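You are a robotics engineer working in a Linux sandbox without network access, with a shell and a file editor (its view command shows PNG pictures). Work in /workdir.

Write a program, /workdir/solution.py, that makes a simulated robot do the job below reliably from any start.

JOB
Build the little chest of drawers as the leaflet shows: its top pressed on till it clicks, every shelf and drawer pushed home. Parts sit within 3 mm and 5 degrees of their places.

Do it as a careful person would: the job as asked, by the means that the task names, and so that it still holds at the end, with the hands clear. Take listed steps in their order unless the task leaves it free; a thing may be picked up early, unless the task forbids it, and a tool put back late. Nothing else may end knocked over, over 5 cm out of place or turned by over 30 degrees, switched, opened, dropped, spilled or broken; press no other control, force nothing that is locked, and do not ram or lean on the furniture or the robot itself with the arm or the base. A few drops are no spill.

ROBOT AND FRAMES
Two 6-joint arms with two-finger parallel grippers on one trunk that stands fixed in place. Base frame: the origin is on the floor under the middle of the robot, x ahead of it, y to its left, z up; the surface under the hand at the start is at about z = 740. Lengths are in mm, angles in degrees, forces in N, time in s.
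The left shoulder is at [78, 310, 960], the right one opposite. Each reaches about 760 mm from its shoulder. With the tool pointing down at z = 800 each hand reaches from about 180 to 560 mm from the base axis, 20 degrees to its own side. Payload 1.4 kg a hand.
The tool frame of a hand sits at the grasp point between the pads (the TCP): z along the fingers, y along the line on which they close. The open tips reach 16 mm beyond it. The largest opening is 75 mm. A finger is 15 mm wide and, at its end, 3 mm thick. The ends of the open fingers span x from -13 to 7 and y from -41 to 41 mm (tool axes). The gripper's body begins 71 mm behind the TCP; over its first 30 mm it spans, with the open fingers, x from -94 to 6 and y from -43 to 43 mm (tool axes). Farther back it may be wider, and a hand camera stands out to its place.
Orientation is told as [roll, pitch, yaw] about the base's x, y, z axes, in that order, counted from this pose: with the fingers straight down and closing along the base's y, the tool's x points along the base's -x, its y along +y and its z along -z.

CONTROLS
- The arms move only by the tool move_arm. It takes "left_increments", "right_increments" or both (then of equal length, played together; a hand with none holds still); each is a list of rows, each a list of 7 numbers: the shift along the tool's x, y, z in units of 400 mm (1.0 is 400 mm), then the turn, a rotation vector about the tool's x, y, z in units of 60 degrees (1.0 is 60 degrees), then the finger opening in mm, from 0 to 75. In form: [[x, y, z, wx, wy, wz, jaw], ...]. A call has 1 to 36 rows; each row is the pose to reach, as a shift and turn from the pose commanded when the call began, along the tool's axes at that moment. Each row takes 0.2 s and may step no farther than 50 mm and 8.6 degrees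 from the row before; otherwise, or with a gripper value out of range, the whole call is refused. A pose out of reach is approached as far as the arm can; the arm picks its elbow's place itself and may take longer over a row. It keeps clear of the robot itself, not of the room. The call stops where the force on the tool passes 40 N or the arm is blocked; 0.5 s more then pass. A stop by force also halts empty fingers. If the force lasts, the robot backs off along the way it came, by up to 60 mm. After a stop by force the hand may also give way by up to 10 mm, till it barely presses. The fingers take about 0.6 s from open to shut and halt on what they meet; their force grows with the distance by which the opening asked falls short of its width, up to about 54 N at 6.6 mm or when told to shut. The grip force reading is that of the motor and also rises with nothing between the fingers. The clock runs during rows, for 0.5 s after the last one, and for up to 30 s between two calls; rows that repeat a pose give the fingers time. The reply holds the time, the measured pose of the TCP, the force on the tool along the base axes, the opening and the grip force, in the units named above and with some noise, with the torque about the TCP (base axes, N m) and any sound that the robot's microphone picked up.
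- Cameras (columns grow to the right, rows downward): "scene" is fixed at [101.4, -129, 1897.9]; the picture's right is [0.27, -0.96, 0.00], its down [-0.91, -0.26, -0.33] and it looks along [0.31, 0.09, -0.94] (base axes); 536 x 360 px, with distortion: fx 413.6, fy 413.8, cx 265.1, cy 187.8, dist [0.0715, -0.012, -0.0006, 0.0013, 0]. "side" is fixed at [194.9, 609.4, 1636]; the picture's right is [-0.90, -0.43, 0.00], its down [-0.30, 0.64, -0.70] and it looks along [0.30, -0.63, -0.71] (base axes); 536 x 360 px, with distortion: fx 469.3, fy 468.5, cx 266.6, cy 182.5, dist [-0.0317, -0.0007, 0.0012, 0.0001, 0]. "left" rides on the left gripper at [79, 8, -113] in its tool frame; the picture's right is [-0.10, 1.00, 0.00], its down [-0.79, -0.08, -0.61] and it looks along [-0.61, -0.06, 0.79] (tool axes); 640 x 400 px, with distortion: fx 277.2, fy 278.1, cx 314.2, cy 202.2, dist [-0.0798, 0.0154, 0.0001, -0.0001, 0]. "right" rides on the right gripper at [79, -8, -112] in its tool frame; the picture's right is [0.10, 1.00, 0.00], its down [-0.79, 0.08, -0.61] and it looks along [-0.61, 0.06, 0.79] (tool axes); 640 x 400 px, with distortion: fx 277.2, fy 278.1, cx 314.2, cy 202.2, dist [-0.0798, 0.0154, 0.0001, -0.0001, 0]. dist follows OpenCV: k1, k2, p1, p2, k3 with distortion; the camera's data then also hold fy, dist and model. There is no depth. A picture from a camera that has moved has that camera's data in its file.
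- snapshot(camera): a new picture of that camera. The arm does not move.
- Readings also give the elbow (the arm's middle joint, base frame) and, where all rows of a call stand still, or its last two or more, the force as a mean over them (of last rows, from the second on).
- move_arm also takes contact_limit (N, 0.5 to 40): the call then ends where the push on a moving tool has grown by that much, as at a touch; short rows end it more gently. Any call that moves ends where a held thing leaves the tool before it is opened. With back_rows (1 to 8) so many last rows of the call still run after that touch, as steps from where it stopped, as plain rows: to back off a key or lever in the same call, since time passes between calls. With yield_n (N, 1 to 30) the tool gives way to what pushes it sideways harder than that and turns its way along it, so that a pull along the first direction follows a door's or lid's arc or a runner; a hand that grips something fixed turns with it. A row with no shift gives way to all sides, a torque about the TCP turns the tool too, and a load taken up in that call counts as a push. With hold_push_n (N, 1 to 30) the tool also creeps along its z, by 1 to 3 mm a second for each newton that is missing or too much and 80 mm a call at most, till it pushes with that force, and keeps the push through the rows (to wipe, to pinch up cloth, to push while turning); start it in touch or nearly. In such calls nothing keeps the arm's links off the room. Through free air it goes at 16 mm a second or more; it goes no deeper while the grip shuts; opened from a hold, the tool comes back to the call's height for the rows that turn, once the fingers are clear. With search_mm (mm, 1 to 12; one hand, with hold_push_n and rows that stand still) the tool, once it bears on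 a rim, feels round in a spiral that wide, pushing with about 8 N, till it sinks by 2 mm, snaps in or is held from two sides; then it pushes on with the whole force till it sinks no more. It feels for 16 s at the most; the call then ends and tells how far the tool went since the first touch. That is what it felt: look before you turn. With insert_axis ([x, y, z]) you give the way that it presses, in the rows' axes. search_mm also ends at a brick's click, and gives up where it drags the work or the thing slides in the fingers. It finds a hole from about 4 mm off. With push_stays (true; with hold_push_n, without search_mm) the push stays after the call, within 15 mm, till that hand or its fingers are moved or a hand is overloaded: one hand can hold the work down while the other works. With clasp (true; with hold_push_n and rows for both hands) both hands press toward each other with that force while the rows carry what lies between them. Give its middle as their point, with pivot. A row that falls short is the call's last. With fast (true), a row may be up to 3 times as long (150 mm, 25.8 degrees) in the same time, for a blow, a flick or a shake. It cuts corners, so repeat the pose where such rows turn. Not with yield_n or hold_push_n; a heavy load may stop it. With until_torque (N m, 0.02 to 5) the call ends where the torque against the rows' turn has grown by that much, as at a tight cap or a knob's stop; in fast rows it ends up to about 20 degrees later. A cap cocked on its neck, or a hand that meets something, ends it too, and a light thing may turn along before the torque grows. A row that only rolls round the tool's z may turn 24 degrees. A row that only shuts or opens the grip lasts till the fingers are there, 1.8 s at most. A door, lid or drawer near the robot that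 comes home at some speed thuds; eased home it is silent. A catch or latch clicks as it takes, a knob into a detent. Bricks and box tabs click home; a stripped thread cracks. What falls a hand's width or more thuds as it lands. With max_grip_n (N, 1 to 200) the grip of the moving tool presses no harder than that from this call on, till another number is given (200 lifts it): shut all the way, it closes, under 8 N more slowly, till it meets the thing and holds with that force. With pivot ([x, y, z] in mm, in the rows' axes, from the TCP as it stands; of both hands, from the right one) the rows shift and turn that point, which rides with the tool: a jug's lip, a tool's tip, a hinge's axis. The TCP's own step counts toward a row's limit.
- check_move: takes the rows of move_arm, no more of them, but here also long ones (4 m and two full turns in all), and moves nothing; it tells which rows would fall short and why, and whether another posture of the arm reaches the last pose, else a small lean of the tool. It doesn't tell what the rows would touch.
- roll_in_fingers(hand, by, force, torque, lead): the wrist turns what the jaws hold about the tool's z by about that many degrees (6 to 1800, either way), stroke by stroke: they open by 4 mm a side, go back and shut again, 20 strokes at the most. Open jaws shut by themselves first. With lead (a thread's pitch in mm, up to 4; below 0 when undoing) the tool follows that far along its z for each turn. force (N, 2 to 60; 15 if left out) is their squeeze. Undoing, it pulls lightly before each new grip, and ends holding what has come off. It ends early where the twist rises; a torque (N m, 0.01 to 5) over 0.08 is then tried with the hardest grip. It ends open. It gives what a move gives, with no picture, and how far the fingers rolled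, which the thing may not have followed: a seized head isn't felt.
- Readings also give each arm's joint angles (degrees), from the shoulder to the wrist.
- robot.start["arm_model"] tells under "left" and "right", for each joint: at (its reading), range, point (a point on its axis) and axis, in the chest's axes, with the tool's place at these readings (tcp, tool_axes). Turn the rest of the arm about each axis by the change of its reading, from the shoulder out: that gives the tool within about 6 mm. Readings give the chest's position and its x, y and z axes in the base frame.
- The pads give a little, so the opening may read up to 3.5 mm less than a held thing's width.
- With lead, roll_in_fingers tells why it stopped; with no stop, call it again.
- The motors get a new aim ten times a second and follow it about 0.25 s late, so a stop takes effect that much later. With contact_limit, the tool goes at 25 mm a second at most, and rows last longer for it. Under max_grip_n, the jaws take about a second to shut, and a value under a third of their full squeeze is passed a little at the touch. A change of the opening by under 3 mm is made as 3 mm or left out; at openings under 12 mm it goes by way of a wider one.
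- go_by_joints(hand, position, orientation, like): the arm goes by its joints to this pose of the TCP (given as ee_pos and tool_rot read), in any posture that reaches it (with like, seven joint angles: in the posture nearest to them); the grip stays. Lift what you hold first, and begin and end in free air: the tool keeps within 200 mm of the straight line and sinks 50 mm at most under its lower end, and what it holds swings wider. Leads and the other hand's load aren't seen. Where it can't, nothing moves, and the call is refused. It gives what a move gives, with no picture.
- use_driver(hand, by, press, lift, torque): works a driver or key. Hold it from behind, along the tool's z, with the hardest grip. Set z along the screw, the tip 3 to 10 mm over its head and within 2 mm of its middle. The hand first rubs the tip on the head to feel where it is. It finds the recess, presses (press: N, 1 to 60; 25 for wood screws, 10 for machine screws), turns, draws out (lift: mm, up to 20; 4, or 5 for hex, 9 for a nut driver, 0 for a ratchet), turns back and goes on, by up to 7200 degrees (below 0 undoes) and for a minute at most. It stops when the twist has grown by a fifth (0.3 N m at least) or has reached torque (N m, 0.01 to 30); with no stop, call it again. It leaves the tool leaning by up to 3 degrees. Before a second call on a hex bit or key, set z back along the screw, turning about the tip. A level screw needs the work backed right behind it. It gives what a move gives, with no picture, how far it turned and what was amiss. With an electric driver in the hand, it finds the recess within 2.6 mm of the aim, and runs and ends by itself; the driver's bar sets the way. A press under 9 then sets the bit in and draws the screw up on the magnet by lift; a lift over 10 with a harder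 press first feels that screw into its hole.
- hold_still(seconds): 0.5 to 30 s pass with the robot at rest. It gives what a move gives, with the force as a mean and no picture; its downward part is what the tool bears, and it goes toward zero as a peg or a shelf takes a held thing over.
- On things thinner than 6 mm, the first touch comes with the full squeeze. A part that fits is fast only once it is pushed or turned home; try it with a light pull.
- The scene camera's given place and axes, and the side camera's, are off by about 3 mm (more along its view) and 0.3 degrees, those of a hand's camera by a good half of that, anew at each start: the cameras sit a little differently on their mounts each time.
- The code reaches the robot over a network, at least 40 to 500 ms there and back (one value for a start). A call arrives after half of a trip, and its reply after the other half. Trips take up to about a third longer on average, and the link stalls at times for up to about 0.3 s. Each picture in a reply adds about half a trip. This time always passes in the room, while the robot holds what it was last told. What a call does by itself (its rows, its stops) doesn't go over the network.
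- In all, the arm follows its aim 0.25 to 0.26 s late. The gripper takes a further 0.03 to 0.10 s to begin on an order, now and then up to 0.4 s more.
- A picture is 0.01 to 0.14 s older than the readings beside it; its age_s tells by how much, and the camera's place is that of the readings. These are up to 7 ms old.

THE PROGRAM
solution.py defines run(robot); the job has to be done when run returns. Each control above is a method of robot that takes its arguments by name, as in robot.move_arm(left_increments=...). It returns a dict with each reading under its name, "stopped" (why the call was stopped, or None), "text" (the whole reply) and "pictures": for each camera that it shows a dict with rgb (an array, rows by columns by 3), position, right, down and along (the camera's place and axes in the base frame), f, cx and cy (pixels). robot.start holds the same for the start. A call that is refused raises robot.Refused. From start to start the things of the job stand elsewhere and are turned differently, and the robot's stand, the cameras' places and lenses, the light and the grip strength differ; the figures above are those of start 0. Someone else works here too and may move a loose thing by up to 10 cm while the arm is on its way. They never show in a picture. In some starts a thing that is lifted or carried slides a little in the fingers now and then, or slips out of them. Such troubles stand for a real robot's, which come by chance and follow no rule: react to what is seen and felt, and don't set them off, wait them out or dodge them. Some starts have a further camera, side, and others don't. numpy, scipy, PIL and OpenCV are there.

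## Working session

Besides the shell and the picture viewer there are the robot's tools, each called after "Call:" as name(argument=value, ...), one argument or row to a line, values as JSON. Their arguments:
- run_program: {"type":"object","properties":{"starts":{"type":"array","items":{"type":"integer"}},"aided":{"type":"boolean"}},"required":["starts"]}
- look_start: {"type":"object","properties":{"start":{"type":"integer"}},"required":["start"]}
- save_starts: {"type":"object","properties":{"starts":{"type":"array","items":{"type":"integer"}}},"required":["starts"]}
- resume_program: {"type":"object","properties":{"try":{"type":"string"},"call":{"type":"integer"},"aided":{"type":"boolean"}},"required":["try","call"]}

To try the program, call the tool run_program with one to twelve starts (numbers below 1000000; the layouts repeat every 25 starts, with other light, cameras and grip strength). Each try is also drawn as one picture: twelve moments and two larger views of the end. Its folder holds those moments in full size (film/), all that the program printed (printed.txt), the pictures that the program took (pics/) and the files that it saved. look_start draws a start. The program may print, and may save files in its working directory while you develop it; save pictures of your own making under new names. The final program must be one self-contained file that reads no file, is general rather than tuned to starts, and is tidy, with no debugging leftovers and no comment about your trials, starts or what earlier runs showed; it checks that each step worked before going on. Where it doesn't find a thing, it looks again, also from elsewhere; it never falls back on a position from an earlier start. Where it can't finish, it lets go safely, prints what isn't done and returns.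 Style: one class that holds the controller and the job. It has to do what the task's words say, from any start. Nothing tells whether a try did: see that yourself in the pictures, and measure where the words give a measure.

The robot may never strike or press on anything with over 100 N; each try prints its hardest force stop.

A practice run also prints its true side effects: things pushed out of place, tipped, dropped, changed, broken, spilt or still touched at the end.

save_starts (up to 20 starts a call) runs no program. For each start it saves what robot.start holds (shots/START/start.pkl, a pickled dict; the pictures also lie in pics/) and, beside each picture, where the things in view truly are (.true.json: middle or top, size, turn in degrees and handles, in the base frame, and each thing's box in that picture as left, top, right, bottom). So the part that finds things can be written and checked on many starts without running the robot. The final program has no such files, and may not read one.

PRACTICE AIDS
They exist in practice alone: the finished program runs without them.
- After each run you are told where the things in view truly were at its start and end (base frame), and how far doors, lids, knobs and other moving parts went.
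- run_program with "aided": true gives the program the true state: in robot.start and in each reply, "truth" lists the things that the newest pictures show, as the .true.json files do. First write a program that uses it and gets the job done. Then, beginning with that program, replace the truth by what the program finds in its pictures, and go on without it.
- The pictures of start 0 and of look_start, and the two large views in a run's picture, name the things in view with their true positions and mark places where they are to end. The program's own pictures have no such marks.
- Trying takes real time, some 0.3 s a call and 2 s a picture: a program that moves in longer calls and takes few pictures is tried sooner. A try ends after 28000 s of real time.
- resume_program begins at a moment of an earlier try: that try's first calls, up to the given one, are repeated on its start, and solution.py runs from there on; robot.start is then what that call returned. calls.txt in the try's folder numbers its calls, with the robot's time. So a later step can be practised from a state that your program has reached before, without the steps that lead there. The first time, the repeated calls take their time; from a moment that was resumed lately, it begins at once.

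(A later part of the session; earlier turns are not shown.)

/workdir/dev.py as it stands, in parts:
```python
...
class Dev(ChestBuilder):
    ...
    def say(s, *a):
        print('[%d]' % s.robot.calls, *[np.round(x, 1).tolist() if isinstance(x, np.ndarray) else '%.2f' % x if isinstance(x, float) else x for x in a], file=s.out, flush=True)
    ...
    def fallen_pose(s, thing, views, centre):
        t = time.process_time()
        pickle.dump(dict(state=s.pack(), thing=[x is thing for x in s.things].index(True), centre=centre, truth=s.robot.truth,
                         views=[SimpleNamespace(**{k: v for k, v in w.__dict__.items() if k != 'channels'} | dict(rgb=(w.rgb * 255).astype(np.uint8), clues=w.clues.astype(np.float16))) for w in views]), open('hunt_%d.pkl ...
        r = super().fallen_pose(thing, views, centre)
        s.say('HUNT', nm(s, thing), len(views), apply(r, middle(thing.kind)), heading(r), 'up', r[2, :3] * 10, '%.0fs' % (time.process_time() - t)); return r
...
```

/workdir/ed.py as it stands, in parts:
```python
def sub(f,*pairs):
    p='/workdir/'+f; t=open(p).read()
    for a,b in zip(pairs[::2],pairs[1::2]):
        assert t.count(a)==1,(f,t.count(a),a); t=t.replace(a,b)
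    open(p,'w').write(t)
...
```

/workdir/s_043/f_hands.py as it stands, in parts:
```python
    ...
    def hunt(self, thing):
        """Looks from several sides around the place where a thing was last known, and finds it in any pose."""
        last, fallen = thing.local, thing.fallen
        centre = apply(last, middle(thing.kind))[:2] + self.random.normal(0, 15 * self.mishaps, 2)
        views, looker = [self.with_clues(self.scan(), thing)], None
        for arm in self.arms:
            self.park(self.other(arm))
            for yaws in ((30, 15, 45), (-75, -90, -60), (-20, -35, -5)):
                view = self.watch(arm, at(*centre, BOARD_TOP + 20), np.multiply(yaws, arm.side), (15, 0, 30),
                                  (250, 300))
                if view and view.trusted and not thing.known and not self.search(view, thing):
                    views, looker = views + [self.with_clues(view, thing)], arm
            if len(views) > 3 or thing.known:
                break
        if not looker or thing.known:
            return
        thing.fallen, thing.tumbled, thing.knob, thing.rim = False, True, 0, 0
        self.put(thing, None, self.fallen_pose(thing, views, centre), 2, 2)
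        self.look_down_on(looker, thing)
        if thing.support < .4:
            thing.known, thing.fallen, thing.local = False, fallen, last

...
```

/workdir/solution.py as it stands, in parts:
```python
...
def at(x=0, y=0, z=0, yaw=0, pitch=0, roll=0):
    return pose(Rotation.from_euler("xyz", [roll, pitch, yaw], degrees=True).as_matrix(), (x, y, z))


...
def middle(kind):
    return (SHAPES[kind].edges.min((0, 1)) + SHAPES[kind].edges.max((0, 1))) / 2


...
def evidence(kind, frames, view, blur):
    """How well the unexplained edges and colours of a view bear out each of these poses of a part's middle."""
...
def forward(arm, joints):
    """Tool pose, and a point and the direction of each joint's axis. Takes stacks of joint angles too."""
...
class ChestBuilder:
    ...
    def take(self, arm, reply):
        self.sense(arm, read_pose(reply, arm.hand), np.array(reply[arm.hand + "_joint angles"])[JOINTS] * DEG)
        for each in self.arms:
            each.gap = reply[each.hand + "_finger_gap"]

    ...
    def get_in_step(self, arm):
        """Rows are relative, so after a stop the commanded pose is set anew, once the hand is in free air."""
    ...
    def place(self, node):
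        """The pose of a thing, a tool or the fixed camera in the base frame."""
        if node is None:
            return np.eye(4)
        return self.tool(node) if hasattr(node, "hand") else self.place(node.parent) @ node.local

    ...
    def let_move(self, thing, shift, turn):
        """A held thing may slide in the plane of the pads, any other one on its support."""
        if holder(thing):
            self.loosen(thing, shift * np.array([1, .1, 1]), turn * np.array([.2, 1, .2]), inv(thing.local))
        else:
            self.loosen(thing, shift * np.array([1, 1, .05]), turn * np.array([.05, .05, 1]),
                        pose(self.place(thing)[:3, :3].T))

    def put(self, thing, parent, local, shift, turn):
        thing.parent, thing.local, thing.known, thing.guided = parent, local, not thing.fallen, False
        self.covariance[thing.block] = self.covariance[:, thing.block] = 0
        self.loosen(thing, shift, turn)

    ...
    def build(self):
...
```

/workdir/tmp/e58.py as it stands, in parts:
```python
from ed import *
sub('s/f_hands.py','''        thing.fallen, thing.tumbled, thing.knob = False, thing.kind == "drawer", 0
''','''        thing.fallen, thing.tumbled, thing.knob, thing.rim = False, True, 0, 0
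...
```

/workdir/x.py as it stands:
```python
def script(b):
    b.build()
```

```bash
cd /workdir; cat dev.py; cat tmp/x_drops.py; sed -n 95,118p runs/043_start2252/calls.txt | cut -c1-150; cat runs/043_start2252/printed.txt; ls runs/044_start2252; cat s/c_arms.py
```

```text
import pickle, time, traceback, copy
RESUME = None


class Spy:
    def __init__(s, robot):
        s.r = robot; s.start = robot.start; s.Refused = robot.Refused; s.calls = 0; s.last = robot.start; s.truth = robot.start.get('truth'); s.wait = 0
    def __getattr__(s, name):
        def call(**k):
            t = time.time(); s.calls += 1
            r = getattr(s.r, name)(**k); s.wait += time.time() - t
            if name == 'snapshot':
                s.truth = r.get('truth'); s.meta = {a: b for a, b in r['pictures'][k['camera']].items() if a != 'rgb'}
            else: s.last = r
            return r
        return call


def nm(b, t):
    return t.kind[:5].strip() + (t.colour[0] + str(b.drawers.index(t) % 2) if t.kind == 'drawer' else str([x is t for x in b.shelves].index(True)) if t.kind == 'shelf' else '') if t.kind != 'drawer' else t.colour[0] + str([x is t for x in b.drawers].index(True) % 2)


class Dev(ChestBuilder):
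    def __init__(s, robot):
        s.out = open('log.txt', 'w'); s.states = open('states.pkl', 'wb'); s.t0 = time.time()
        s.moves = open('moves.pkl', 'wb')
        if RESUME:
            s.robot = Spy(robot); s.unpack(open(RESUME, 'rb').read()); s.robot.calls = int(RESUME.split('_')[-1][:-4])
        else: super().__init__(Spy(robot))
    def say(s, *a):
        print('[%d]' % s.robot.calls, *[np.round(x, 1).tolist() if isinstance(x, np.ndarray) else '%.2f' % x if isinstance(x, float) else x for x in a], file=s.out, flush=True)
    def state(s): return {k: v for k, v in s.__dict__.items() if k not in ('robot', 'out', 'states', 'moves')}
    def pack(s):
        d = s.state()
        for t in s.things: t.shape = None
        raw = pickle.dumps(d)
        for t in s.things: t.shape = SHAPES[t.kind]
        return raw
    def unpack(s, raw):
        s.__dict__.update(pickle.loads(raw))
        pass
        for t in s.things: t.shape = SHAPES[t.kind]
    def snapshot(s, name):
        view = super().snapshot(name); s.before = None; raw = s.pack(); s.before = raw
        return view
    def dump(s, view):
        before, s.before = s.before, None
        pickle.dump(dict(call=s.robot.calls, cam=view.name, meta=s.robot.meta, before=before, after=s.pack(), truth=s.robot.truth), s.states); s.states.flush()
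    def look(s, arm, *a, **k):
        c0 = s.camera(arm.hand)[0]; t = time.process_time()
        view = super().look(arm, *a, **k); s.dump(view)
        s.say('look', arm.hand[0], '' if view.trusted else 'UNTRUSTED', 'cam moved %.1f %.2f' % apart(c0, s.camera(arm.hand)[0]), ' '.join('%s:%d/%.0f' % (nm(s, x), x.shown, 100 * x.support) for x in s.things if x.shown), 'lost:' + ','.join(nm(s, x) for x in s.things if not x.known), '%.1fs' % (time.process_time() - t))
        return view
    def find_board(s):
        try: super().find_board()
        finally:
            s.dump(SimpleNamespace(name='scene')); s.say('board', s.board.local[:2, 3], heading(s.board.local), 'lost:' + ','.join(nm(s, x) for x in s.things if not x.known))
    def search(s, view, thing, *a, **k):
        r = super().search(view, thing, *a, **k); s.say('search', nm(s, thing), r, s.place(thing)[:3, 3], heading(s.place(thing))); return r
    def send(s, arm, commands):
        try: super().send(arm, commands)
        finally: s.sent(arm, commands)
    def sent(s, arm, commands):
        L = s.robot.last
        pickle.dump(dict(call=s.robot.calls, hand=arm.hand, cmd=np.array(commands[-1]), q=arm.joints, f=L[arm.hand + '_ft_force'], t=L[arm.hand + '_ft_torque'], gap=arm.gap, grip=L[arm.hand + '_grip_force'], text=L['text']), s.moves); s.moves.flush()
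        if L['stopped']: s.say('STOPPED', arm.hand, L['stopped'])
        odd = [l for l in L['text'].split('\n') if not l.startswith(('clock', 'left_', 'right_', 'chest ', 'stops so far', 'left joints', 'right joints'))]
        if odd: s.say('TEXT', odd)
        if np.linalg.norm(L[arm.hand + '_ft_force']) > 20: s.say('FORCE', np.array(L[arm.hand + '_ft_force']))
    def settle(s, arm, goal, *a, **k):
        n = s.robot.calls; r = super().settle(arm, goal, *a, **k); T = s.tool(arm)
        s.say('settle', arm.hand[0], s.robot.calls - n, 'err', T[:3, 3] - goal[:3, 3], rotvec(T[:3, :3] @ goal[:3, :3].T) / DEG); return r
    def set_jaw(s, arm, jaw, *a, **k):
        super().set_jaw(arm, jaw, *a, **k); s.say('jaw', arm.hand[0], jaw, arm.gap, s.robot.last[arm.hand + '_grip_force'])
    def grasp(s, arm, thing, grip):
        s.say('grip', arm.hand[0], nm(s, thing), 'w', grip.width, grip.worth, grip.tool[:3, 3], grip.tool[:3, 2], 'at', s.place(thing)[:3, 3], heading(s.place(thing)), 'up', s.place(thing)[2, :3])
        super().grasp(arm, thing, grip)
    def slid_pose(s, thing, view):
        t = time.process_time(); r = super().slid_pose(thing, view); s.say('SLID?', nm(s, thing), '%.1f %.1f' % apart(r, s.place(thing)), '%.0fs' % (time.process_time() - t)); return r
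    def lift(s, arm, thing, grip):
        super().lift(arm, thing, grip)
        name = nm(s, thing); drops = getattr(s, 'drops', [])
        s.pending = None
        if name in drops: drops.remove(name); s.pending = thing
    def follow(s, arm, path, *a, **k):
        if getattr(s, 'pending', None) is not None and arm.load is s.pending:
            s.pending = None; n = int(s.random.integers(1, min(len(path), 15) + 1))
            super().follow(arm, path[:n]); load, arm.load = arm.load, None
            s.say('DROP', nm(s, load), s.place(load)[:3, 3], s.place(load)[2, :3])
            s.set_jaw(arm, min(arm.width + getattr(s, "wide", 12), 75), 4); arm.load = load; s.set_jaw(arm, 0, 6)
            raise RuntimeError('not dropped')
        super().follow(arm, path, *a, **k)
    def set_down(s, arm, frame):
        s.say('SETDOWN', arm.hand[0], nm(s, arm.load), (inv(s.board.local) @ frame)[:3, 3], heading(frame), frame[2, :3]); super().set_down(arm, frame)
    def hand_over(s, giver):
        t = time.process_time(); s.say('HANDOVER', giver.hand[0], nm(s, giver.load)); super().hand_over(giver); s.say('handed %.0fs' % (time.process_time() - t))
    def fallen_pose(s, thing, views, centre):
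        t = time.process_time()
        pickle.dump(dict(state=s.pack(), thing=[x is thing for x in s.things].index(True), centre=centre, truth=s.robot.truth,
                         views=[SimpleNamespace(**{k: v for k, v in w.__dict__.items() if k != 'channels'} | dict(rgb=(w.rgb * 255).astype(np.uint8), clues=w.clues.astype(np.float16))) for w in views]), open('hunt_%d.pkl' % s.robot.calls, 'wb'))
        r = super().fallen_pose(thing, views, centre)
        s.say('HUNT', nm(s, thing), len(views), apply(r, middle(thing.kind)), heading(r), 'up', r[2, :3] * 10, '%.0fs' % (time.process_time() - t)); return r
    def offset(s, thing, seat, point=(0, 0, 0)):
        r = super().offset(thing, seat, point); s.say('  offset', nm(s, thing), r if r.size < 7 else np.abs(r).max(0)); return r
    def attempt(s, name, step, *a):
        def logged(*a):
            try: step(*a)
            except RuntimeError as e: s.say('TROUBLE', name, e); raise
        s.say('STEP', name)
        import io, contextlib
        with contextlib.redirect_stdout(io.StringIO()): r = super().attempt(name, logged, *a)
        s.stepno = getattr(s, 'stepno', 0) + 1; s.checkpoint('s%d' % s.stepno); return r
    def steps(s):
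        if not RESUME: return super().steps()
        if s.stepno > 8:
            class Fixed(list):
                def sort(self, **k): pass
            order = s.shelves if getattr(s, 'sorted', 0) else sorted(s.shelves, key=lambda t: (t.parent is not s.plinth, round(t.local[2, 3] / 45) * (t.parent is s.plinth), t.local[1, 3]))
            keep, s.shelves = s.shelves, Fixed(order); out = [x for x in super().steps()][s.stepno:]; s.shelves = order; return out
        import itertools
        return itertools.islice(super().steps(), s.stepno, None)
    def push_home(s, thing, seat):
        n = s.robot.calls; c = s.plinth.local
        try: super().push_home(thing, seat)
        finally: s.say('PUSHED', nm(s, thing), s.robot.calls - n, (inv(s.plinth.local @ seat) @ s.place(thing))[:3, 3], 'chest moved %.1f %.1f' % apart(c, s.plinth.local))
    def touched_depth(s, arm, thing, seat):
        r = super().touched_depth(arm, thing, seat); s.say('  touch %.1f' % r, (inv(s.plinth.local @ seat) @ s.tool(arm) @ inv(pusher(thing.kind, seat)))[:3, 3], 'seen %.1f' % (inv(seat) @ thing.local)[0, 3]); return r
    def look_both(s, arm, thing):
        r = super().look_both(arm, thing); s.say('  support', nm(s, thing), float(r)); return r
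    def route(s, arm, goal, points):
        t = time.process_time(); r = super().route(arm, goal, points); s.say('route', arm.hand[0], len(r), goal[:3, 3], '%.1fs' % (time.process_time() - t)); return r
    def try_entry(s, arm, seat, plan, scatter):
        t = arm.load; n = s.robot.calls; ok = super().try_entry(arm, seat, plan, scatter)
        rot = rotvec((inv(s.place(s.plinth) @ seat) @ s.place(t))[:3, :3]) / DEG
        s.say('TRIAL', {'drawer': 'D' + str(t.colour)[0], 'top': 'T', 'back': 'B', 'shelf': 'S'}.get(t.kind, 'U'), 0, int(ok), s.robot.calls - n, np.zeros(3), ChestBuilder.offset(s, t, seat @ plan.goal, plan.tips[0]), rot)
        return ok
    def feed_on(s, arm, seat, plan):
        ok = super().feed_on(arm, seat, plan); s.say('FEDON', nm(s, arm.load), bool(ok), ChestBuilder.offset(s, arm.load, seat, plan.tips[0])); return ok
    def checkpoint(s, name):
        s.before = None; open('ck_%s_%d.pkl' % (name, s.robot.calls), 'wb').write(s.pack()); s.say('CHECKPOINT', name, 'real %.0f wait %.0f cpu %.0f' % (time.time() - s.t0, s.robot.wait, time.process_time()))
    def report(s):
        for arm in s.arms: e = arm.errors; s.say(arm.hand, 'base', e[:3], e[3:5] / DEG, 'off', e[OFFSET] / DEG, 'lash', e[LASH] / DEG * 10, 'mount', e[MOUNT][:3], 'bias', arm.bias / DEG)
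        for t in s.things: s.say(nm(s, t), t.known, s.place(t)[:3, 3], heading(s.place(t)), 'knob', float(t.knob))


def run(robot):
    b = Dev(robot)
    try: script(b)
    except Exception:
        b.say(traceback.format_exc()); print(traceback.format_exc().splitlines()[-1])
    b.checkpoint('end'); b.report()


def ticket():
    import os
    for n in range(100):
        try: os.mkdir('/workdir/tmp/tickets/%d' % n); return n
        except FileExistsError: pass
        except Exception: return int(time.time() * 1000) % 6
def script(b):
    rng = np.random.default_rng(int(time.time()) + 1000 * ticket())
    class Chance:
        def __contains__(s, name): return rng.random() < {'back': 0, 'right': .1, 'divid': .1, 'left': .1, 'top': .25}.get(name, .2)
        def remove(s, name): pass
    Dev.drops = Chance(); b.wide = 14
    b.random = rng
    b.build()
95 230.5 s move_arm
96 232.2 s move_arm
97 233.9 s move_arm
98 234.1 s snapshot
99 234.4 s snapshot
100 238.7 s move_arm
101 242.1 s move_arm
102 242.3 s snapshot
103 245.9 s move_arm
104 246.1 s snapshot
105 249.7 s move_arm
106 251.8 s move_arm
107 254.3 s move_arm
108 256.2 s move_arm
109 257.1 s go_by_joints
110 257.9 s go_by_joints
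111 264.6 s move_arm
112 264.8 s snapshot
113 273.3 s move_arm
114 273.5 s snapshot
115 281.6 s move_arm
116 281.8 s snapshot
117 287.4 s move_arm
118 287.5 s snapshot
While trying to stand the divider, the divider slipped.
While trying to stand the divider, the divider is not to be found.
While trying to stand the divider, the divider is not to be found.
While trying to stand the divider, the divider is not to be found.
While trying to stand the divider, the divider is not to be found.
While trying to stand the divider, the divider is not to be found.
While trying to stand the divider, the divider is not to be found.
While trying to stand the divider, the divider is not to be found.
Not done: stand the divider, and all that follows.
calls.txt
ck_end_820.pkl
ck_s10_347.pkl
ck_s11_391.pkl
ck_s12_436.pkl
ck_s13_497.pkl
ck_s14_558.pkl
ck_s15_617.pkl
ck_s16_698.pkl
ck_s17_758.pkl
ck_s18_813.pkl
ck_s19_819.pkl
ck_s1_35.pkl
ck_s2_51.pkl
ck_s3_64.pkl
ck_s4_112.pkl
ck_s5_142.pkl
ck_s6_176.pkl
ck_s7_220.pkl
ck_s8_254.pkl
ck_s9_299.pkl
film
film.png
hunt_654.pkl
log.txt
moves.pkl
pics
printed.txt
solution.py
states.pkl
# ---------------------------------------------------------------- kinematics

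JOINTS = [0, 1, 3, 4, 5, 6]  # the readings that belong to real joints
BASE, OFFSET, SAG, LASH, SLACK, MOUNT = (slice(a, b) for a, b in
                                         ((0, 5), (5, 11), (11, 17), (17, 23), (23, 29), (29, 35)))
SLACK_SPREAD = np.array([.12, .08, .08, .1, .1, .1]) * DEG
ERROR_SPREAD = np.r_[7, 7, 4, DEG, DEG,  # the shoulder's place and tilt
                     np.array([1, 1.5, 1.5, 2, 2, 2]) * DEG,  # the joints' zeros
                     np.array([0, .05, .1, .4, .8, 0]) * DEG,  # their sag per N m
                     np.array([.2, .04, .04, .04, .1, .1]) * DEG,  # their backlash
                     SLACK_SPREAD, 1.8, 1.8, 1.8, np.full(3, .2 * DEG)]  # the rest, and the camera's mount
STIFFNESS = np.array([80, 80, 80, 10, 10, 10]) * 1000.  # N mm per radian
FRICTION = np.array([.28, .8, .75, .6, .5, .38]) * DEG  # how far each joint trails its command
TREMORS = FRICTION * list(product([1], *[(1, -1)] * 5))  # swings that free all joints


def forward(arm, joints):
    """Tool pose, and a point and the direction of each joint's axis. Takes stacks of joint angles too."""
    angles = (joints - arm.zero)[..., None, None]
    steps = np.eye(4) + np.sin(angles) * arm.screws + (1 - np.cos(angles)) * (arm.screws @ arm.screws)
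    frames = [steps[..., 0, :, :]]
    for i in range(1, 6):
        frames.append(frames[-1] @ steps[..., i, :, :])
    lines = np.stack(frames, -3) @ arm.lines
    return frames[-1] @ arm.rest, lines[..., :3, 0], lines[..., :3, 1]


def inverse(arm, goals, seed, rounds=12):
    """Joint angles for a stack of tool poses, and by how many mm each is missed."""
    joints = np.array(np.broadcast_to(seed, (len(goals), 6)))
    for _ in range(rounds):
        tools, points, axes = forward(arm, joints)
        turn = rotvec(goals[:, :3, :3] @ tools[:, :3, :3].transpose(0, 2, 1))
        error = np.c_[goals[:, :3, 3] - tools[:, :3, 3], 200 * turn]
        miss = np.linalg.norm(error, axis=1)
        if miss.max() < .01:
            break
        effect = np.concatenate([np.cross(axes, tools[:, None, :3, 3] - points), 200 * axes], -1)
        step = np.linalg.solve(effect @ effect.transpose(0, 2, 1) + 30 * np.eye(6), effect @ error[..., None])[..., 0]
        step *= np.minimum(1, .5 / (np.abs(step).max(1, keepdims=True) + 1e-9))
        joints = np.clip(joints + step, *arm.limits)
    return joints, miss


def load_middle(arm):
    return apply(arm.load.local, (arm.load.shape.low + arm.load.shape.high) / 2)


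def gravity_torques(arm, joints):
    """Roughly the torque in N m that the arm's weight puts on each joint."""
    tool, points, axes = forward(arm, joints)
    weights = ((points[2], 8, 2), (points[3], 7, 3), (points[4], 4, 4), (apply(tool, (-44, 0, -110)), 9, 6))
    if arm.load:
        weights += ((apply(tool, load_middle(arm)), WEIGHTS[arm.load.kind], 6),)
    return sum((np.cross(place - points, (0, 0, -newtons / 1000)) * axes).sum(1) * (np.arange(6) < carriers)
               for place, newtons, carriers in weights)


def bend(arm, joints, force, point):
    """By how much the soft joints must be led ahead for a point of the tool to exert a force."""
    tool, points, axes = forward(arm, joints)
    return np.cross(axes, apply(tool, point) - points) @ force / STIFFNESS


def base_error(arm):
    shoulder = pose(place=arm.lines[0, :3, 0])
    return shoulder @ twisted(np.r_[arm.errors[BASE], 0]) @ inv(shoulder)


def joint_errors(arm, joints):
    errors = arm.errors
    return errors[OFFSET] + errors[SAG] * gravity_torques(arm, joints) + errors[LASH] * arm.backlash + errors[SLACK]


def body_gap(arm, joints):
    """For each row of joint angles, how far hand, camera and wrist stay off the robot's stand and shoulder."""
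    tools, points, _ = forward(arm, joints)
    eye = tools[:, :3, :3] @ EYE + tools[:, :3, 3]
    rim = HAND_RIM @ tools[:, :3, :3].transpose(0, 2, 1) + tools[:, None, :3, 3]
    gaps = [(places - STAND.high)[..., ::2].max(-1).min(1) - radius
            for places, radius in ((eye[:, None], 25), (rim, 8), (points[:, 3:5], 50))]
    off_shoulder = np.maximum(np.linalg.norm(eye[:, :2] - arm.lines[0, :2, 0], axis=1) - 105, eye[:, 2] - 1060)
    return np.min([*gaps, off_shoulder], 0)


def read_pose(reply, hand):
    roll, pitch, yaw = reply[hand + "_tool_rot"]
    return tool_at(*reply[hand + "_ee_pos"], yaw, -pitch, roll)


class ChestBuilder:
    """The controller and the job."""

    def __init__(self, robot):
        self.robot = robot
        self.random = np.random.default_rng(0)
        self.covariance = np.zeros((0, 0))
        self.heard, self.mishaps = "", 0
        self.left, self.right = self.arms = [self.make_arm(hand) for hand in HANDS]
        self.scene = SimpleNamespace(parent=None, local=camera_pose(robot.start["pictures"]["scene"]),
                                     block=self.add_state([3, 3, 5, *[.3 * DEG] * 3]))
        self.things = []
        self.board = self.add_thing("board", "brown")
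        self.plinth, self.top = self.add_thing("plinth"), self.add_thing("top")
        self.uprights = [self.add_thing(kind) for kind in UPRIGHTS]
        self.back = self.add_thing("back", None)
        self.shelves = [self.add_thing("shelf") for _ in range(4)]
        self.drawers = [self.add_thing("drawer", colour) for colour in ("blue", "yellow", "red") for _ in range(2)]

    # ------------------------------------------------------------ arms

    def make_arm(self, hand):
        start = self.robot.start
        model = start["arm_model"][hand]
        chest = np.array(start["chest position"]).round()
        points, axes = np.array(model["point"])[JOINTS] + chest, unit(np.array(model["axis"])[JOINTS])
        screws = np.zeros((6, 4, 4))
        screws[:, :3, :3], screws[:, :3, 3] = [skew(axis) for axis in axes], np.cross(points, axes)
        u, _, vt = np.linalg.svd(np.array(model["tool_axes"]).T)
        zero, tool = np.array(model["at"])[JOINTS] * DEG, read_pose(start, hand)
        return SimpleNamespace(
            hand=hand, side=1 if hand == "left" else -1, zero=zero, screws=screws,
            lines=np.stack([np.c_[points, np.ones(6)], np.c_[axes, np.zeros(6)]], -1),
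            rest=pose(u @ vt, model["tcp"] + chest), limits=np.array(model["range"])[JOINTS].T * DEG,
            mount=inv(tool) @ camera_pose(start["pictures"][hand]), joints=zero.copy(), command=zero.copy(),
            commanded=tool, in_step=False, lead=np.zeros(6), bias=np.zeros(6), backlash=np.zeros(6), tremor=TREMORS[12],
            errors=np.zeros(len(ERROR_SPREAD)), block=self.add_state(ERROR_SPREAD),
            haven=None, focus=np.zeros(3), jaw=75., gap=start[hand + "_finger_gap"],
            load=None, grip=None, opening=75., width=0.)

    def tool(self, arm, joints=None):
        """The true pose of the tool, as well as it is known."""
        joints = arm.joints if joints is None else joints
        return base_error(arm) @ forward(arm, joints + joint_errors(arm, joints))[0]

    def solve(self, arm, goals):
        """The joint readings at which the tool truly takes these poses, and the misses."""
        goals = inv(base_error(arm)) @ np.array(goals)
        outward = goals[:, :2, 3] - arm.lines[0, :2, 0]
        seeds = np.tile(np.array([0, 10, 100, 40, 90, 0]) * DEG, (len(goals), 1))
        seeds[:, 0] = -np.arctan2(outward[:, 1], outward[:, 0])
        joints, miss = inverse(arm, goals, seeds, 25)
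        return joints - joint_errors(arm, joints[len(joints) // 2]), miss

    def reach_margin(self, arm, goals):
        """Degrees by which each pose stays off the joints' limits, a straight elbow, the robot's body and the parts."""
        joints, miss = self.solve(arm, goals)
        margins = np.minimum(joints - arm.limits[0], arm.limits[1] - joints) / DEG
        margins[:, 2] = np.minimum(margins[:, 2], (joints[:, 2] / DEG - 26) / 2)
        gaps = np.minimum(body_gap(arm, joints), self.wrist_gap(arm, joints))
        return np.where(miss < 1, np.minimum(margins.min(1), gaps / 2), -10 - miss)

    def sense(self, arm, reading, rough_joints):
        """Takes in a tool pose as read. The more the arm has moved, the less is known of its slack."""
        joints = inverse(arm, reading[None], rough_joints)[0][0]
        step = joints - arm.joints
        arm.joints, arm.backlash = joints, np.clip(arm.backlash + step / (.18 * DEG), -1, 1)
        travel = np.abs(step).max() / DEG
        keep = np.exp(-travel / 25)
        slack = np.arange(arm.block.start, arm.block.stop)[SLACK]
        arm.errors[SLACK] *= keep
        self.covariance[slack] *= keep
        self.covariance[:, slack] *= keep
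        self.covariance[slack, slack] += (1 - keep ** 2 + .08 * np.clip(travel - .1, 0, 1)) * SLACK_SPREAD ** 2

    def take(self, arm, reply):
        self.sense(arm, read_pose(reply, arm.hand), np.array(reply[arm.hand + "_joint angles"])[JOINTS] * DEG)
        for each in self.arms:
            each.gap = reply[each.hand + "_finger_gap"]

    def send(self, arm, commands):
        """Plays joint commands as rows of tool poses."""
        poses, last = [], arm.commanded
        for goal in forward(arm, np.array(commands))[0]:
            distance, angle = apart(last, goal)
            count = int(max(distance / 46, angle / 7.5)) + 1
            poses += [between(last, goal, k / count) for k in range(1, count + 1)]
            last = goal
        for first in range(0, len(poses), 36):
            steps = [inv(arm.commanded) @ goal for goal in poses[first:first + 36]]
            rows = [np.r_[s[:3, 3] / 400, rotvec(s[:3, :3]) / DEG / 60, arm.jaw].tolist() for s in steps]
            try:
                reply = self.robot.move_arm(**{arm.hand + "_increments": rows})
            except self.robot.Refused as refusal:
                raise RuntimeError(f"a move of the {arm.hand} arm was refused") from refusal
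            arm.commanded = poses[first:first + 36][-1]
            self.take(arm, reply)
            self.heard += "".join(line for line in reply["text"].splitlines() if line.startswith("heard"))
            short = "out of reach" in reply["text"]
            halted = reply["stopped"] or (short and apart(arm.commanded, read_pose(reply, arm.hand))[0] > 15)
            for reset in self.arms if reply["stopped"] else [arm] * short:
                reset.command, reset.commanded = reset.joints.copy(), forward(reset, reset.joints)[0]
                reset.in_step = False
            for each in self.arms:
                gone = each.gap < 1.2 or (each is arm and "left the tool" in str(reply["stopped"]))
                if each.load and (gone or abs(each.gap - each.width) > 2.5):
                    self.lose(each)
            if halted:
                raise RuntimeError(f"the {arm.hand} arm was stopped")
            if short:
                return
        arm.command = np.array(commands[-1])

    def lose(self, arm):
        """A thing has left its grip. It may have fallen, or be caught in the fingers in some other way."""
        thing, slid = arm.load, arm.gap > 1.2 and abs(arm.gap - arm.width) < 1.5
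        if slid and thing.kind not in FACE_HEIGHT:
            raise RuntimeError(f"the {thing.kind} has slid in the fingers")
        arm.width = arm.gap
        thing.known, thing.fallen = False, True
        if arm.gap < 1.2:
            arm.load = None
            self.put(thing, None, self.place(thing), 0, 0)
        raise RuntimeError(f"the {thing.kind} slipped")

    def get_in_step(self, arm):
        """Rows are relative, so after a stop the commanded pose is set anew, once the hand is in free air."""
        if arm.in_step or self.clearance(self.moving_points(arm), self.tool(arm)[None])[0] < 20:
            return
        goal = forward(arm, arm.joints)[0]
        angles = Rotation.from_matrix(goal[:3, :3] @ np.diag([-1, 1, -1])).as_euler("xyz", degrees=True)
        command = arm.joints.copy()
        try:
            reply = self.robot.go_by_joints(hand=arm.hand, position=goal[:3, 3].tolist(), orientation=angles.tolist(),
                                            like=np.insert(command / DEG, 2, 0).tolist())
        except self.robot.Refused:
            return
        arm.command, arm.commanded, arm.in_step, arm.bias = command, goal, not reply["stopped"], np.zeros(6)
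        self.take(arm, reply)

    def follow(self, arm, path, tremor=None, push=None):
        """Leads the joints along a path, ahead of what friction and the load hold back.

        A tremor (a size for each row) keeps the joints from sticking. A push (a force for each row)
        is exerted at the point that the hand works with.
        """
        last, commands = arm.joints, []
        for row, joints in enumerate(path):
            if tremor is None:
                arm.lead = np.clip(arm.lead + 8 * (joints - last), -FRICTION, FRICTION)
            else:
                arm.lead = arm.tremor * tremor[row] * (-1) ** (len(path) - row)
            commands.append(joints + arm.bias + arm.lead)
            if arm.load:
                commands[-1] += bend(arm, joints, (0, 0, WEIGHTS[arm.load.kind]), load_middle(arm))
            if push is not None:
                commands[-1] += bend(arm, joints, push[row], arm.focus)
            last = joints
        self.send(arm, commands)
        if tremor is not None and max(tremor) > 0:
            arm.backlash = np.zeros(6)

    def work_with(self, arm, point, way=np.zeros(3)):
        """Sets the point of the tool that works, and picks the tremor that moves it least, or mainly along a way."""
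        tool, points, axes = forward(arm, arm.joints)
        swings = TREMORS @ np.cross(axes, apply(tool, point) - points)
        harm = np.linalg.norm(swings - .7 * np.outer(swings @ way, way), axis=1)
        arm.focus, arm.tremor = point, TREMORS[harm.argmin()]

    def joint_path(self, arm, tools):
        joints, miss = inverse(arm, inv(base_error(arm)) @ np.array(tools), arm.joints, 25)
        if miss[-1] > 8:
            raise RuntimeError(f"a pose is out of the {arm.hand} arm's reach")
        return [q - joint_errors(arm, q) for q in joints]

    def move(self, arm, *goals, step=35):
        """Moves the tool in straight lines through true poses, easing in and out."""
        corners = [self.tool(arm), *goals]
        lengths = [max(distance / step, angle / 6) + 1e-6 for distance, angle in map(apart, corners, corners[1:])]
        tools = []
        for start, end, length in zip(corners, goals, lengths):
            tools += [between(start, end, share) for share in eased(int(1.25 * length) + 1)]
        self.follow(arm, self.joint_path(arm, tools + tools[-1:]))

    def settle(self, arm, goal, within, tries):
        """In free air, goes to a pose with a fading tremor till the working point is within so many mm of its aim."""
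        for _ in range(tries):
            start = self.tool(arm)
            count = int(max(apart(start, goal)) / 8) + 1
            path = self.joint_path(arm, [between(start, goal, min(k / count, 1)) for k in range(1, count + 11)])
            self.follow(arm, path, np.r_[np.full(count, 1.5), np.linspace(2.1, .7, 9), 0])
            tool = self.tool(arm)
            if apart(tool, goal)[0] > 18:
                raise RuntimeError(f"something holds the {arm.hand} arm up")
            arm.bias = np.clip(arm.bias + .6 * (path[-1] - arm.joints), -1.2 * DEG, 1.2 * DEG)
            if np.hypot(np.linalg.norm(apply(tool, arm.focus) - apply(goal, arm.focus)), apart(tool, goal)[1]) < within:
                break

    def set_jaw(self, arm, jaw, rows=4):
        arm.jaw = float(jaw)
        self.send(arm, [arm.command] * rows)
```

```bash
cd /workdir; cat > tmp/e64.py <<'EOF'
from ed import *
sub('s/f_hands.py','''        self.put(thing, None, self.fallen_pose(thing, views, centre), 2, 2)
''','''        frames = np.array([self.fallen_pose(thing, views, centre) for _ in range(3)])
        scores = sum(evidence(thing.kind, frames @ at(*middle(thing.kind)), view, .8) for view in views)
        self.put(thing, None, frames[scores.argmax()], 2, 2)
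''')
EOF
PYTHONPATH=$PYTHONPATH:. python tmp/e64.py; cp x.py tmp/x_plain.py; cat > tmp/x_2252.py <<'EOF'
RESUME = '/workdir/runs/044_start2252/ck_s4_112.pkl'
def script(b):
    d = b.uprights[1]; d.fallen = True; b.put(d, None, at(z=70) @ b.place(d), 0, 0); b.let_move(b.plinth, 5, 3); b.let_move(b.top, 3, 2)
    for a in b.arms:
        b.take(a, b.robot.start); a.in_step = False; a.load = None; a.jaw = 75. if a.gap > 40 else 0.; a.haven = None; a.lead = np.zeros(6)
        a.command, a.commanded = a.joints.copy(), forward(a, a.joints)[0]
    for a in b.arms: b.get_in_step(a); b.say(a.hand, a.in_step, a.gap)
    b.build()
EOF
./build.sh dev.py tmp/x_2252.py; python -c "import ast;ast.parse(open('solution.py').read())"; cat s/e_paths.py; cat tmp/smoke.py | head -30
```

```text
    # ------------------------------------------------------------ free paths

    def other(self, arm):
        return self.right if arm is self.left else self.left

    def moving_points(self, arm, jaw=None):
        """Points of the hand and of what it holds, in the tool's frame."""
        points = hand_points(arm.gap if jaw is None else jaw)
        if arm.load:
            points = np.vstack([points, apply(arm.load.local, SKINS[arm.load.kind])])
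        return points

    def room(self, world, ignore=(), give=0, most=40):
        """For each row of points, how near it comes to the room and to the parts as last seen.

        The table and the board count as so many mm farther off as give says.
        """
        nearest = np.minimum(world[..., 2] - (BOARD_TOP - 9) + give, most)
        skipped = [*ignore, self.left.load, self.right.load]
        solids = [(thing.shape, self.place(thing), give * (thing is self.board))
                  for thing in self.things if not any(thing is other for other in skipped)]
        for shape, frame, extra in solids + [(SURROUNDINGS, self.board.local, 0)] * self.board.known:
            local = apply(inv(frame), world)
            close = ((local > shape.low - most) & (local < shape.high + most)).all(-1)
            nearest[close] = np.minimum(nearest[close], outside(shape, local[close]) + extra)
        return nearest.min(1)

    def clearance(self, points, tools, ignore=(), give=0):
        """For each tool pose, the room around these points of the tool."""
        if len(tools) > 60:
            return np.concatenate([self.clearance(points, half, ignore, give) for half in np.array_split(tools, 2)])
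        return self.room(np.einsum("nij,pj->npi", tools[:, :3, :3], points) + tools[:, None, :3, 3], ignore, give)

    def wrist_gap(self, arm, joints):
        """For each row of joint angles, the room around the wrist's motors."""
        return self.room(apply(base_error(arm), forward(arm, joints)[1][:, 3:5]), most=80) - 40

    def arm_balls(self, arm, joints):
        """Centres of balls of about 45 mm radius that cover an arm from its elbow on, and its load."""
        tools, points, _ = forward(arm, joints)
        hand = np.array([[-44, 0, -160], [-65, 0, -100], [-15, 0, -100], [55, 0, -112], [-20, 0, -35], [-55, 0, -60.]])
        if arm.load:
            corners = apply(arm.load.local, box(*np.c_[arm.load.shape.low, arm.load.shape.high].ravel()))
            hand = np.vstack([hand, (corners + load_middle(arm)) / 2])
        hand = np.einsum("...ij,pj->...pi", tools[..., :3, :3], hand) + tools[..., None, :3, 3]
        links = [points[..., 2, :] * (1 - s) + points[..., 3, :] * s for s in (0, .25, .5, .75, 1)]
        return np.concatenate([np.stack([*links, points[..., 4, :]], -2), hand], -2)

    def arm_gap(self, arm, joints):
        """For each row of joint angles, the gap to the other arm."""
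        theirs = self.arm_balls(self.other(arm), self.other(arm).joints)
        return np.linalg.norm(self.arm_balls(arm, joints)[:, :, None] - theirs, axis=-1).min((1, 2)) - 90

    def raised(self, arm, tool, rise):
        """The pose lifted, and drawn toward the shoulder as far as it must be to stay in reach."""
        inward = unit(arm.lines[0, :2, 0] - tool[:2, 3])
        options = [at(*way * inward, rise) @ tool @ at(pitch=-lean) for lean in (0, 15) for way in range(0, 200, 20)]
        return options[np.argmax(np.minimum(self.reach_margin(arm, options), 2))]

    def freedom(self, arm, joints, points):
        """For each row of joint angles, the tool's place and its room to all that it might hit."""
        tools = base_error(arm) @ forward(arm, joints + joint_errors(arm, joints[len(joints) // 2]))[0]
        return tools[:, :3, 3], np.min([self.clearance(points, tools), self.wrist_gap(arm, joints),
                                        self.arm_gap(arm, joints), body_gap(arm, joints) + 15], 0)

    def passing_chest(self, arm):
        """Whether a load might fall behind the chest. It is then carried low along the lane."""
        return bool(arm.load) and self.top.parent is self.plinth

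    def road_map(self, arm, goal, points):
        """Joint angles: the start, the goal, both lifted, and free detours, some of them over the board's near half."""
        start = self.tool(arm)
        lifted = [self.raised(arm, tool, rise) for tool in (start, goal) for rise in (30, 70, 120, 180, 250)]
        nodes = np.vstack([arm.joints, self.solve(arm, [goal])[0], self.solve(arm, lifted)[0]])
        detours = nodes[0] + self.random.random((150, 1)) * (nodes[1] - nodes[0])
        sets = [detours + self.random.normal((0, -20, 0, 0, 0, 0), 20, (150, 6)) * DEG]
        if self.passing_chest(arm):
            tools = jostled(base_error(arm) @ forward(arm, detours)[0], 0, (12, 12, 40), self.random)
            tools[:, 0, 3] = self.board.local[0, 3] + LANE + self.random.uniform(-45, 25, 150)
            tools[:, 2, 3] = BOARD_TOP + self.random.uniform(90, 200, 150)
            sets.append(self.solve(arm, tools)[0])
        for detours in np.clip(sets, *arm.limits * .96):
            places, free = self.freedom(arm, detours, points)
            nodes = np.vstack([nodes, detours[(free > 28) & (places[:, 2] < 1150) & (places[:, 0] > 170)][:35]])
        return nodes

    def road_costs(self, arm, nodes, points):
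        """Each road's length and cost: more where a load would fall far or land badly, or the chest is in the way."""
        lengths = np.linalg.norm((nodes[:, None] - nodes) * (1, 1, 1, .6, .6, .4), axis=2) + .1
        costs = lengths.copy()
        for share in (.2, .5, .8) * self.passing_chest(arm):
            tools = base_error(arm) @ forward(arm, nodes[:, None] * share + nodes * (1 - share))[0]
            across, height = (inv(self.board.local) @ tools)[..., ::2, 3].transpose(2, 0, 1)
            costs += lengths * np.abs(height) / 100 * (1 + ((across - LANE) / 60) ** 2)
            local, rim = inv(self.chest()) @ tools, np.vstack([HAND_RIM[::2], points[-len(SKINS[arm.load.kind])::6]])
            rim = rim @ local[..., :3, :3].swapaxes(-1, -2) + local[..., None, :3, 3]
            costs[(np.abs(rim) < (85, 100, 185)).all(-1).any(-1)] *= 3
        return lengths, costs

    def route(self, arm, goal, points):
        """The corners of a short free way through joint space, from a road map that is checked as needed."""
        nodes = self.road_map(arm, goal, points)
        lengths, costs = self.road_costs(arm, nodes, points)
        ends, end_rooms = map(np.concatenate, zip(*[self.freedom(arm, nodes[k:k + 1], points) for k in (0, 1)]))

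        def is_free(joints, margin):
            places, free = self.freedom(arm, joints, points)
            needed = (end_rooms - 3 + .08 * np.linalg.norm(places[:, None] - ends, axis=2)).min(1)
            return (free >= np.minimum(needed, margin)).all()

        for margin in (25, 14, 6):
            roads, checked = costs.copy(), set()
            while True:
                before, chain = dijkstra(roads, indices=0, return_predecessors=True)[1], [1]
                while chain[0] > 0:
                    chain.insert(0, before[chain[0]])
                if chain[0] < 0:
                    break
                unchecked = [road for road in zip(chain, chain[1:]) if road not in checked]
                if not unchecked:
                    return nodes[chain]
                a, b = max(unchecked, key=lambda road: lengths[road])
                checked.add((a, b))
                if not (is_free(np.linspace(nodes[a], nodes[b], 6)[1:-1], margin)
                        and is_free(np.linspace(nodes[a], nodes[b], int(lengths[a, b] * 30) + 2), margin)):
                    roads[a, b] = roads[b, a] = 0
        raise RuntimeError(f"the {arm.hand} arm finds no free way")

    def travel(self, arm, goal, jaw=None):
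        """Goes by the joints to a pose, around whatever is in the way."""
        if self.reach_margin(arm, [goal])[0] < -5:
            raise RuntimeError(f"a pose is out of the {arm.hand} arm's reach")
        self.get_in_step(arm)
        corners, path = self.route(arm, goal, self.moving_points(arm, max(arm.gap, jaw or 0))), []
        for a, b in zip(corners, corners[1:]):
            path += [a + (b - a) * share for share in eased(int(np.abs(b - a).max() / (4.5 * DEG)) + 1)]
        arm.jaw, arm.haven = arm.jaw if jaw is None else float(jaw), None
        self.follow(arm, path + path[-1:])
        if apart(self.tool(arm), goal)[0] > 30:
            raise RuntimeError(f"something holds the {arm.hand} arm up")
        arm.haven = goal
        self.get_in_step(arm)

    def park(self, arm):
        goal = tool_at(170, arm.side * 460, 1010, arm.side * 20, 5)
        if not arm.load and apart(self.tool(arm), goal)[0] > 40:
            self.travel(arm, goal)

    def survey(self):
        """Finds the parts, then shows them to each hand's camera from several sides to learn the arms' errors."""
        for arm in self.arms:
            self.park(arm)
        self.find_board()
        for arm in self.arms:
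            trusted = 0
            for spot in TOURS[arm.hand]:
                goal = self.board.local @ tool_at(*spot)
                if self.reach_margin(arm, [goal])[0] > 3:
                    self.travel(arm, goal)
                    view = self.look(arm)
                    trusted += view.trusted
                    if view.trusted and trusted > 2:
                        self.search_all(view)
            self.park(arm)
            if trusted < 3:
                raise RuntimeError(f"the {arm.hand} hand's camera does not make out the parts")

# runs solution.py against a crude kinematic stand-in until the first hand picture; catches harness bugs
import runpy,pickle,os,sys,numpy as np
os.makedirs('/workdir/tmp/smoke',exist_ok=True); os.chdir('/workdir/tmp/smoke')
st=pickle.load(open('/workdir/shots/0/start.pkl','rb'))
class Done(BaseException): pass
class R:
    start=st; Refused=KeyError; n=0
    def snapshot(s,camera):
        if camera!='scene': raise Done
        return dict(st,pictures={camera:st['pictures'][camera]})
    def move_arm(s,**k): s.n+=1; raise Done
    go_by_joints=move_arm
g=runpy.run_path('/workdir/solution.py'); g=g['run'].__globals__
g['ChestBuilder'].park=lambda s,a:None
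try: g['run'](R())
except Done: print('smoke ok')
```

Call:
resume_program(
  try="043_start2252",
  call=110,
  aided=true,
)

```text
start 2252: the program ran to its end; ended at 1888 s after 731 calls; force stops 0; side effects: none; picture: runs/045_start2252/film.png
truly, at the start (base frame, mm): chest side middle [556.0, 178.0, 833.0], turned -90.0 degrees; chest divider middle [550.0, 134.0, 833.0], turned -90.0 degrees; chest side middle [556.0, 90.0, 833.0], turned -90.0 degrees; chest back panel middle [550.0, 217.0, 820.0], turned 0.0 degrees; chest shelf middle [375.0, 200.0, 761.0], turned -90.0 degrees; chest shelf middle [375.0, 114.0, 761.0], turned -90.0 degrees; chest shelf middle [375.0, 28.0, 761.0], turned -90.0 degrees; chest shelf middle [375.0, -58.0, 761.0], turned -90.0 degrees; blue screw drawer middle [316.0, -536.0, 768.0], turned 164.0 degrees; blue screw drawer middle [542.0, -360.0, 768.0], turned -90.0 degrees; yellow screw drawer middle [382.0, -360.0, 768.0], turned -90.0 degrees; yellow screw drawer middle [545.0, -560.0, 768.0], turned 149.0 degrees; red screw drawer middle [543.0, -445.0, 768.0], turned -90.0 degrees; red screw drawer middle [340.0, -206.0, 768.0], turned 12.0 degrees; chest top middle [545.0, -23.0, 771.0], turned 0.0 degrees; chest parts board middle [465.0, -200.0, 755.0], turned -90.0 degrees
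truly, at the end (base frame, mm): chest side middle [581.0, -111.0, 835.0], turned -134.0 degrees; chest divider middle [531.0, -154.0, 835.0], turned -134.0 degrees; chest side middle [490.0, -206.0, 835.0], turned -134.0 degrees; chest back panel middle [576.0, -198.0, 838.0], turned -134.0 degrees; chest shelf middle [554.0, -132.0, 861.0], turned -134.0 degrees; chest shelf middle [509.0, -179.0, 861.0], turned -134.0 degrees; chest shelf middle [554.0, -132.0, 815.0], turned -134.0 degrees; chest shelf middle [509.0, -178.0, 815.0], turned -134.0 degrees; blue screw drawer middle [550.0, -126.0, 792.0], turned -134.0 degrees; blue screw drawer middle [503.0, -175.0, 792.0], turned -134.0 degrees; yellow screw drawer middle [504.0, -174.0, 837.0], turned -134.0 degrees; yellow screw drawer middle [550.0, -126.0, 837.0], turned -134.0 degrees; red screw drawer middle [503.0, -175.0, 883.0], turned -134.0 degrees; red screw drawer middle [550.0, -126.0, 883.0], turned -134.0 degrees; chest top middle [531.0, -154.0, 926.0], turned 46.0 degrees
```

```bash
cd /workdir; head -70 runs/045_start2252/log.txt | cut -c1-210 | grep -v "route\|settle"; grep -c . runs/045_start2252/log.txt; grep "TROUBLE\|STOPPED" runs/045_start2252/log.txt
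```

```text
[112] left False 0.00
[113] right True 74.90
[113] STEP stand the divider
[118] look l  cam moved 0.7 0.18 board:83/61 plint:39/80 top:8/93 left:142/36 back:24/43 shelf3:12/95 lost:divid 0.1s
[118] search divid False [551.9, 126.4, 841.1] -0.40
[120] look l  cam moved 3.0 0.30 board:89/71 plint:27/66 top:201/76 right:3/75 left:74/44 back:71/55 shelf0:28/92 shelf1:1/88 shelf2:35/48 shelf3:16/94 b0:2/85 b1:16/64 y0:16/58 r1:37/62 lost:divid 0.1s
[120] search divid False [551.9, 126.4, 841.1] -0.40
[122] look l  cam moved 0.2 0.14 board:99/64 plint:90/74 top:64/82 right:9/90 left:124/43 back:31/37 shelf0:21/75 b0:11/54 lost:divid 0.1s
[122] search divid False [551.9, 126.4, 841.1] -0.40
[122] HUNT divid 4 [570.0, 126.5, 836.1] 0.04 up [-7.5, 0.0, 6.6] 7s
[122] HUNT divid 4 [570.7, 126.6, 836.5] -0.09 up [-7.5, 0.1, 6.7] 7s
[122] HUNT divid 4 [570.1, 126.2, 836.7] -0.54 up [-7.5, 0.0, 6.6] 6s
[124] look l  cam moved 0.8 0.17 board:53/71 plint:97/74 top:7/97 right:99/79 divid:107/61 left:74/46 back:41/16 shelf0:15/85 b0:20/69 r0:6/80 lost: 0.1s
[124] grip r divid w 12 0.40 [-47.5, 0.0, 14.0] [0.9, 0.0, 0.5] at [523.9, 127.1, 796.2] -0.05 up [-0.7, 0.0, 0.7]
[127] look r  cam moved 1.5 0.21 board:52/77 plint:9/70 top:56/43 divid:132/78 left:104/71 back:46/22 lost: 0.3s
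[129] look r  cam moved 0.8 0.19 board:61/76 top:48/52 divid:141/81 left:104/72 back:50/22 lost: 0.1s
[131] jaw r 0 11.60 53.80
[132] HANDOVER r divid
[135] look l  cam moved 0.9 0.26 board:50/55 plint:8/61 top:33/78 right:1/12 divid:157/69 left:56/62 back:32/47 shelf0:25/77 b1:7/67 y0:11/70 r1:16/75 lost: 0.1s
[135] grip l divid w 12 1 [-46.0, 0.0, 70.0] [0.8, 0.0, -0.6] at [268.8, -38.6, 861.9] 27.90 up [-0.9, -0.1, 0.5]
[137] look l  cam moved 1.4 0.13 board:35/71 plint:92/72 top:74/72 right:78/51 divid:83/57 shelf0:36/90 shelf1:6/97 shelf3:18/74 b0:67/79 y0:45/85 r0:1/87 r1:40/69 lost: 0.1s
[139] look l  cam moved 1.7 0.11 board:27/69 plint:96/75 top:76/67 right:71/57 divid:90/56 shelf0:35/88 shelf1:4/95 shelf3:16/77 b0:41/74 y0:24/93 r1:35/35 lost: 0.2s
[141] jaw l 0 11.60 54.40
[142] jaw r 46 45.50 0.00
[144] look r  cam moved 1.2 0.14 board:28/73 plint:28/83 top:80/86 right:52/60 divid:122/74 left:55/63 back:16/28 shelf3:23/92 lost: 0.1s
[144] handed 2s
[148] look l  cam moved 0.9 0.11 board:12/81 plint:27/91 right:160/71 divid:75/53 b0:8/57 b1:23/70 y0:76/74 y1:29/71 r0:17/66 lost: 0.1s
[150] look r  cam moved 1.1 0.11 board:27/72 plint:1/92 top:129/84 right:78/57 divid:116/71 left:57/37 back:12/26 shelf0:25/90 shelf1:24/69 shelf3:21/90 lost: 0.1s
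[152] look l  cam moved 1.5 0.10 board:12/84 plint:71/83 right:154/70 divid:78/47 b0:7/69 b1:18/66 y0:72/65 y1:16/67 r0:9/75 r1:26/71 lost: 0.1s
[153] look r  cam moved 0.3 0.08 board:25/70 plint:1/94 top:129/83 right:78/64 divid:49/64 left:2/94 shelf0:24/90 shelf1:24/70 shelf3:21/89 lost: 0.1s
[153]   support divid 0.53
[153]   offset divid [-1.7, -2.7, -0.7]
[155] look l  cam moved 1.4 0.08 board:12/86 plint:72/78 right:161/71 divid:77/52 b0:7/68 b1:16/61 y0:68/65 y1:16/65 r0:8/71 r1:21/72 lost: 0.1s
[156] look r  cam moved 0.3 0.04 board:25/70 plint:1/95 top:129/84 right:78/64 divid:51/65 left:2/95 shelf0:24/90 shelf1:24/70 shelf3:21/91 lost: 0.1s
[156]   support divid 0.57
[156]   offset divid [-0.8, -0.4, -0.9]
[158] look l  cam moved 1.2 0.11 board:13/86 plint:84/85 right:154/69 divid:66/72 b0:6/68 b1:10/57 y0:59/55 y1:17/62 r0:6/80 r1:10/80 lost: 0.1s
[159] look r  cam moved 0.6 0.08 board:10/67 plint:1/87 top:126/81 right:78/67 divid:43/70 shelf0:24/91 shelf1:24/68 shelf3:21/58 lost: 0.1s
[159]   support divid 0.70
[159]   offset divid [[-0.4, 0.4, 3.1], [-0.4, 0.1, 2.4]]
[159] TRIAL U 0 1 9 [0.0, 0.0, 0.0] [-0.4, 0.4, 3.1] [0.2, -0.7, 0.2]
[161] look l  cam moved 1.4 0.17 board:13/86 plint:103/83 right:137/65 divid:63/72 b0:6/72 b1:11/63 y0:58/52 y1:14/61 r0:4/80 r1:11/83 lost: 0.1s
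[162] look r  cam moved 0.1 0.03 board:9/68 plint:1/88 top:125/78 right:78/67 divid:40/69 shelf0:24/90 shelf1:24/70 shelf3:21/67 lost: 0.1s
[162]   support divid 0.70
[162]   offset divid [-0.7, 0.2, 0.5]
[164] jaw l 32 31.40 0.10
[166] look l  cam moved 1.4 0.06 board:12/82 plint:91/82 right:96/64 divid:73/81 b0:16/71 b1:30/70 y0:68/61 y1:25/77 r0:15/78 r1:49/74 lost: 0.1s
[167] look r  cam moved 0.3 0.05 board:12/83 plint:1/86 top:130/84 right:78/67 divid:49/64 shelf0:24/91 shelf1:24/69 shelf3:21/92 lost: 0.1s
[167]   support divid 0.73
[167]   offset divid [0.2, 0.7, 0.1]
[167] CHECKPOINT s5 real 2045 wait 79 cpu 33
926
```

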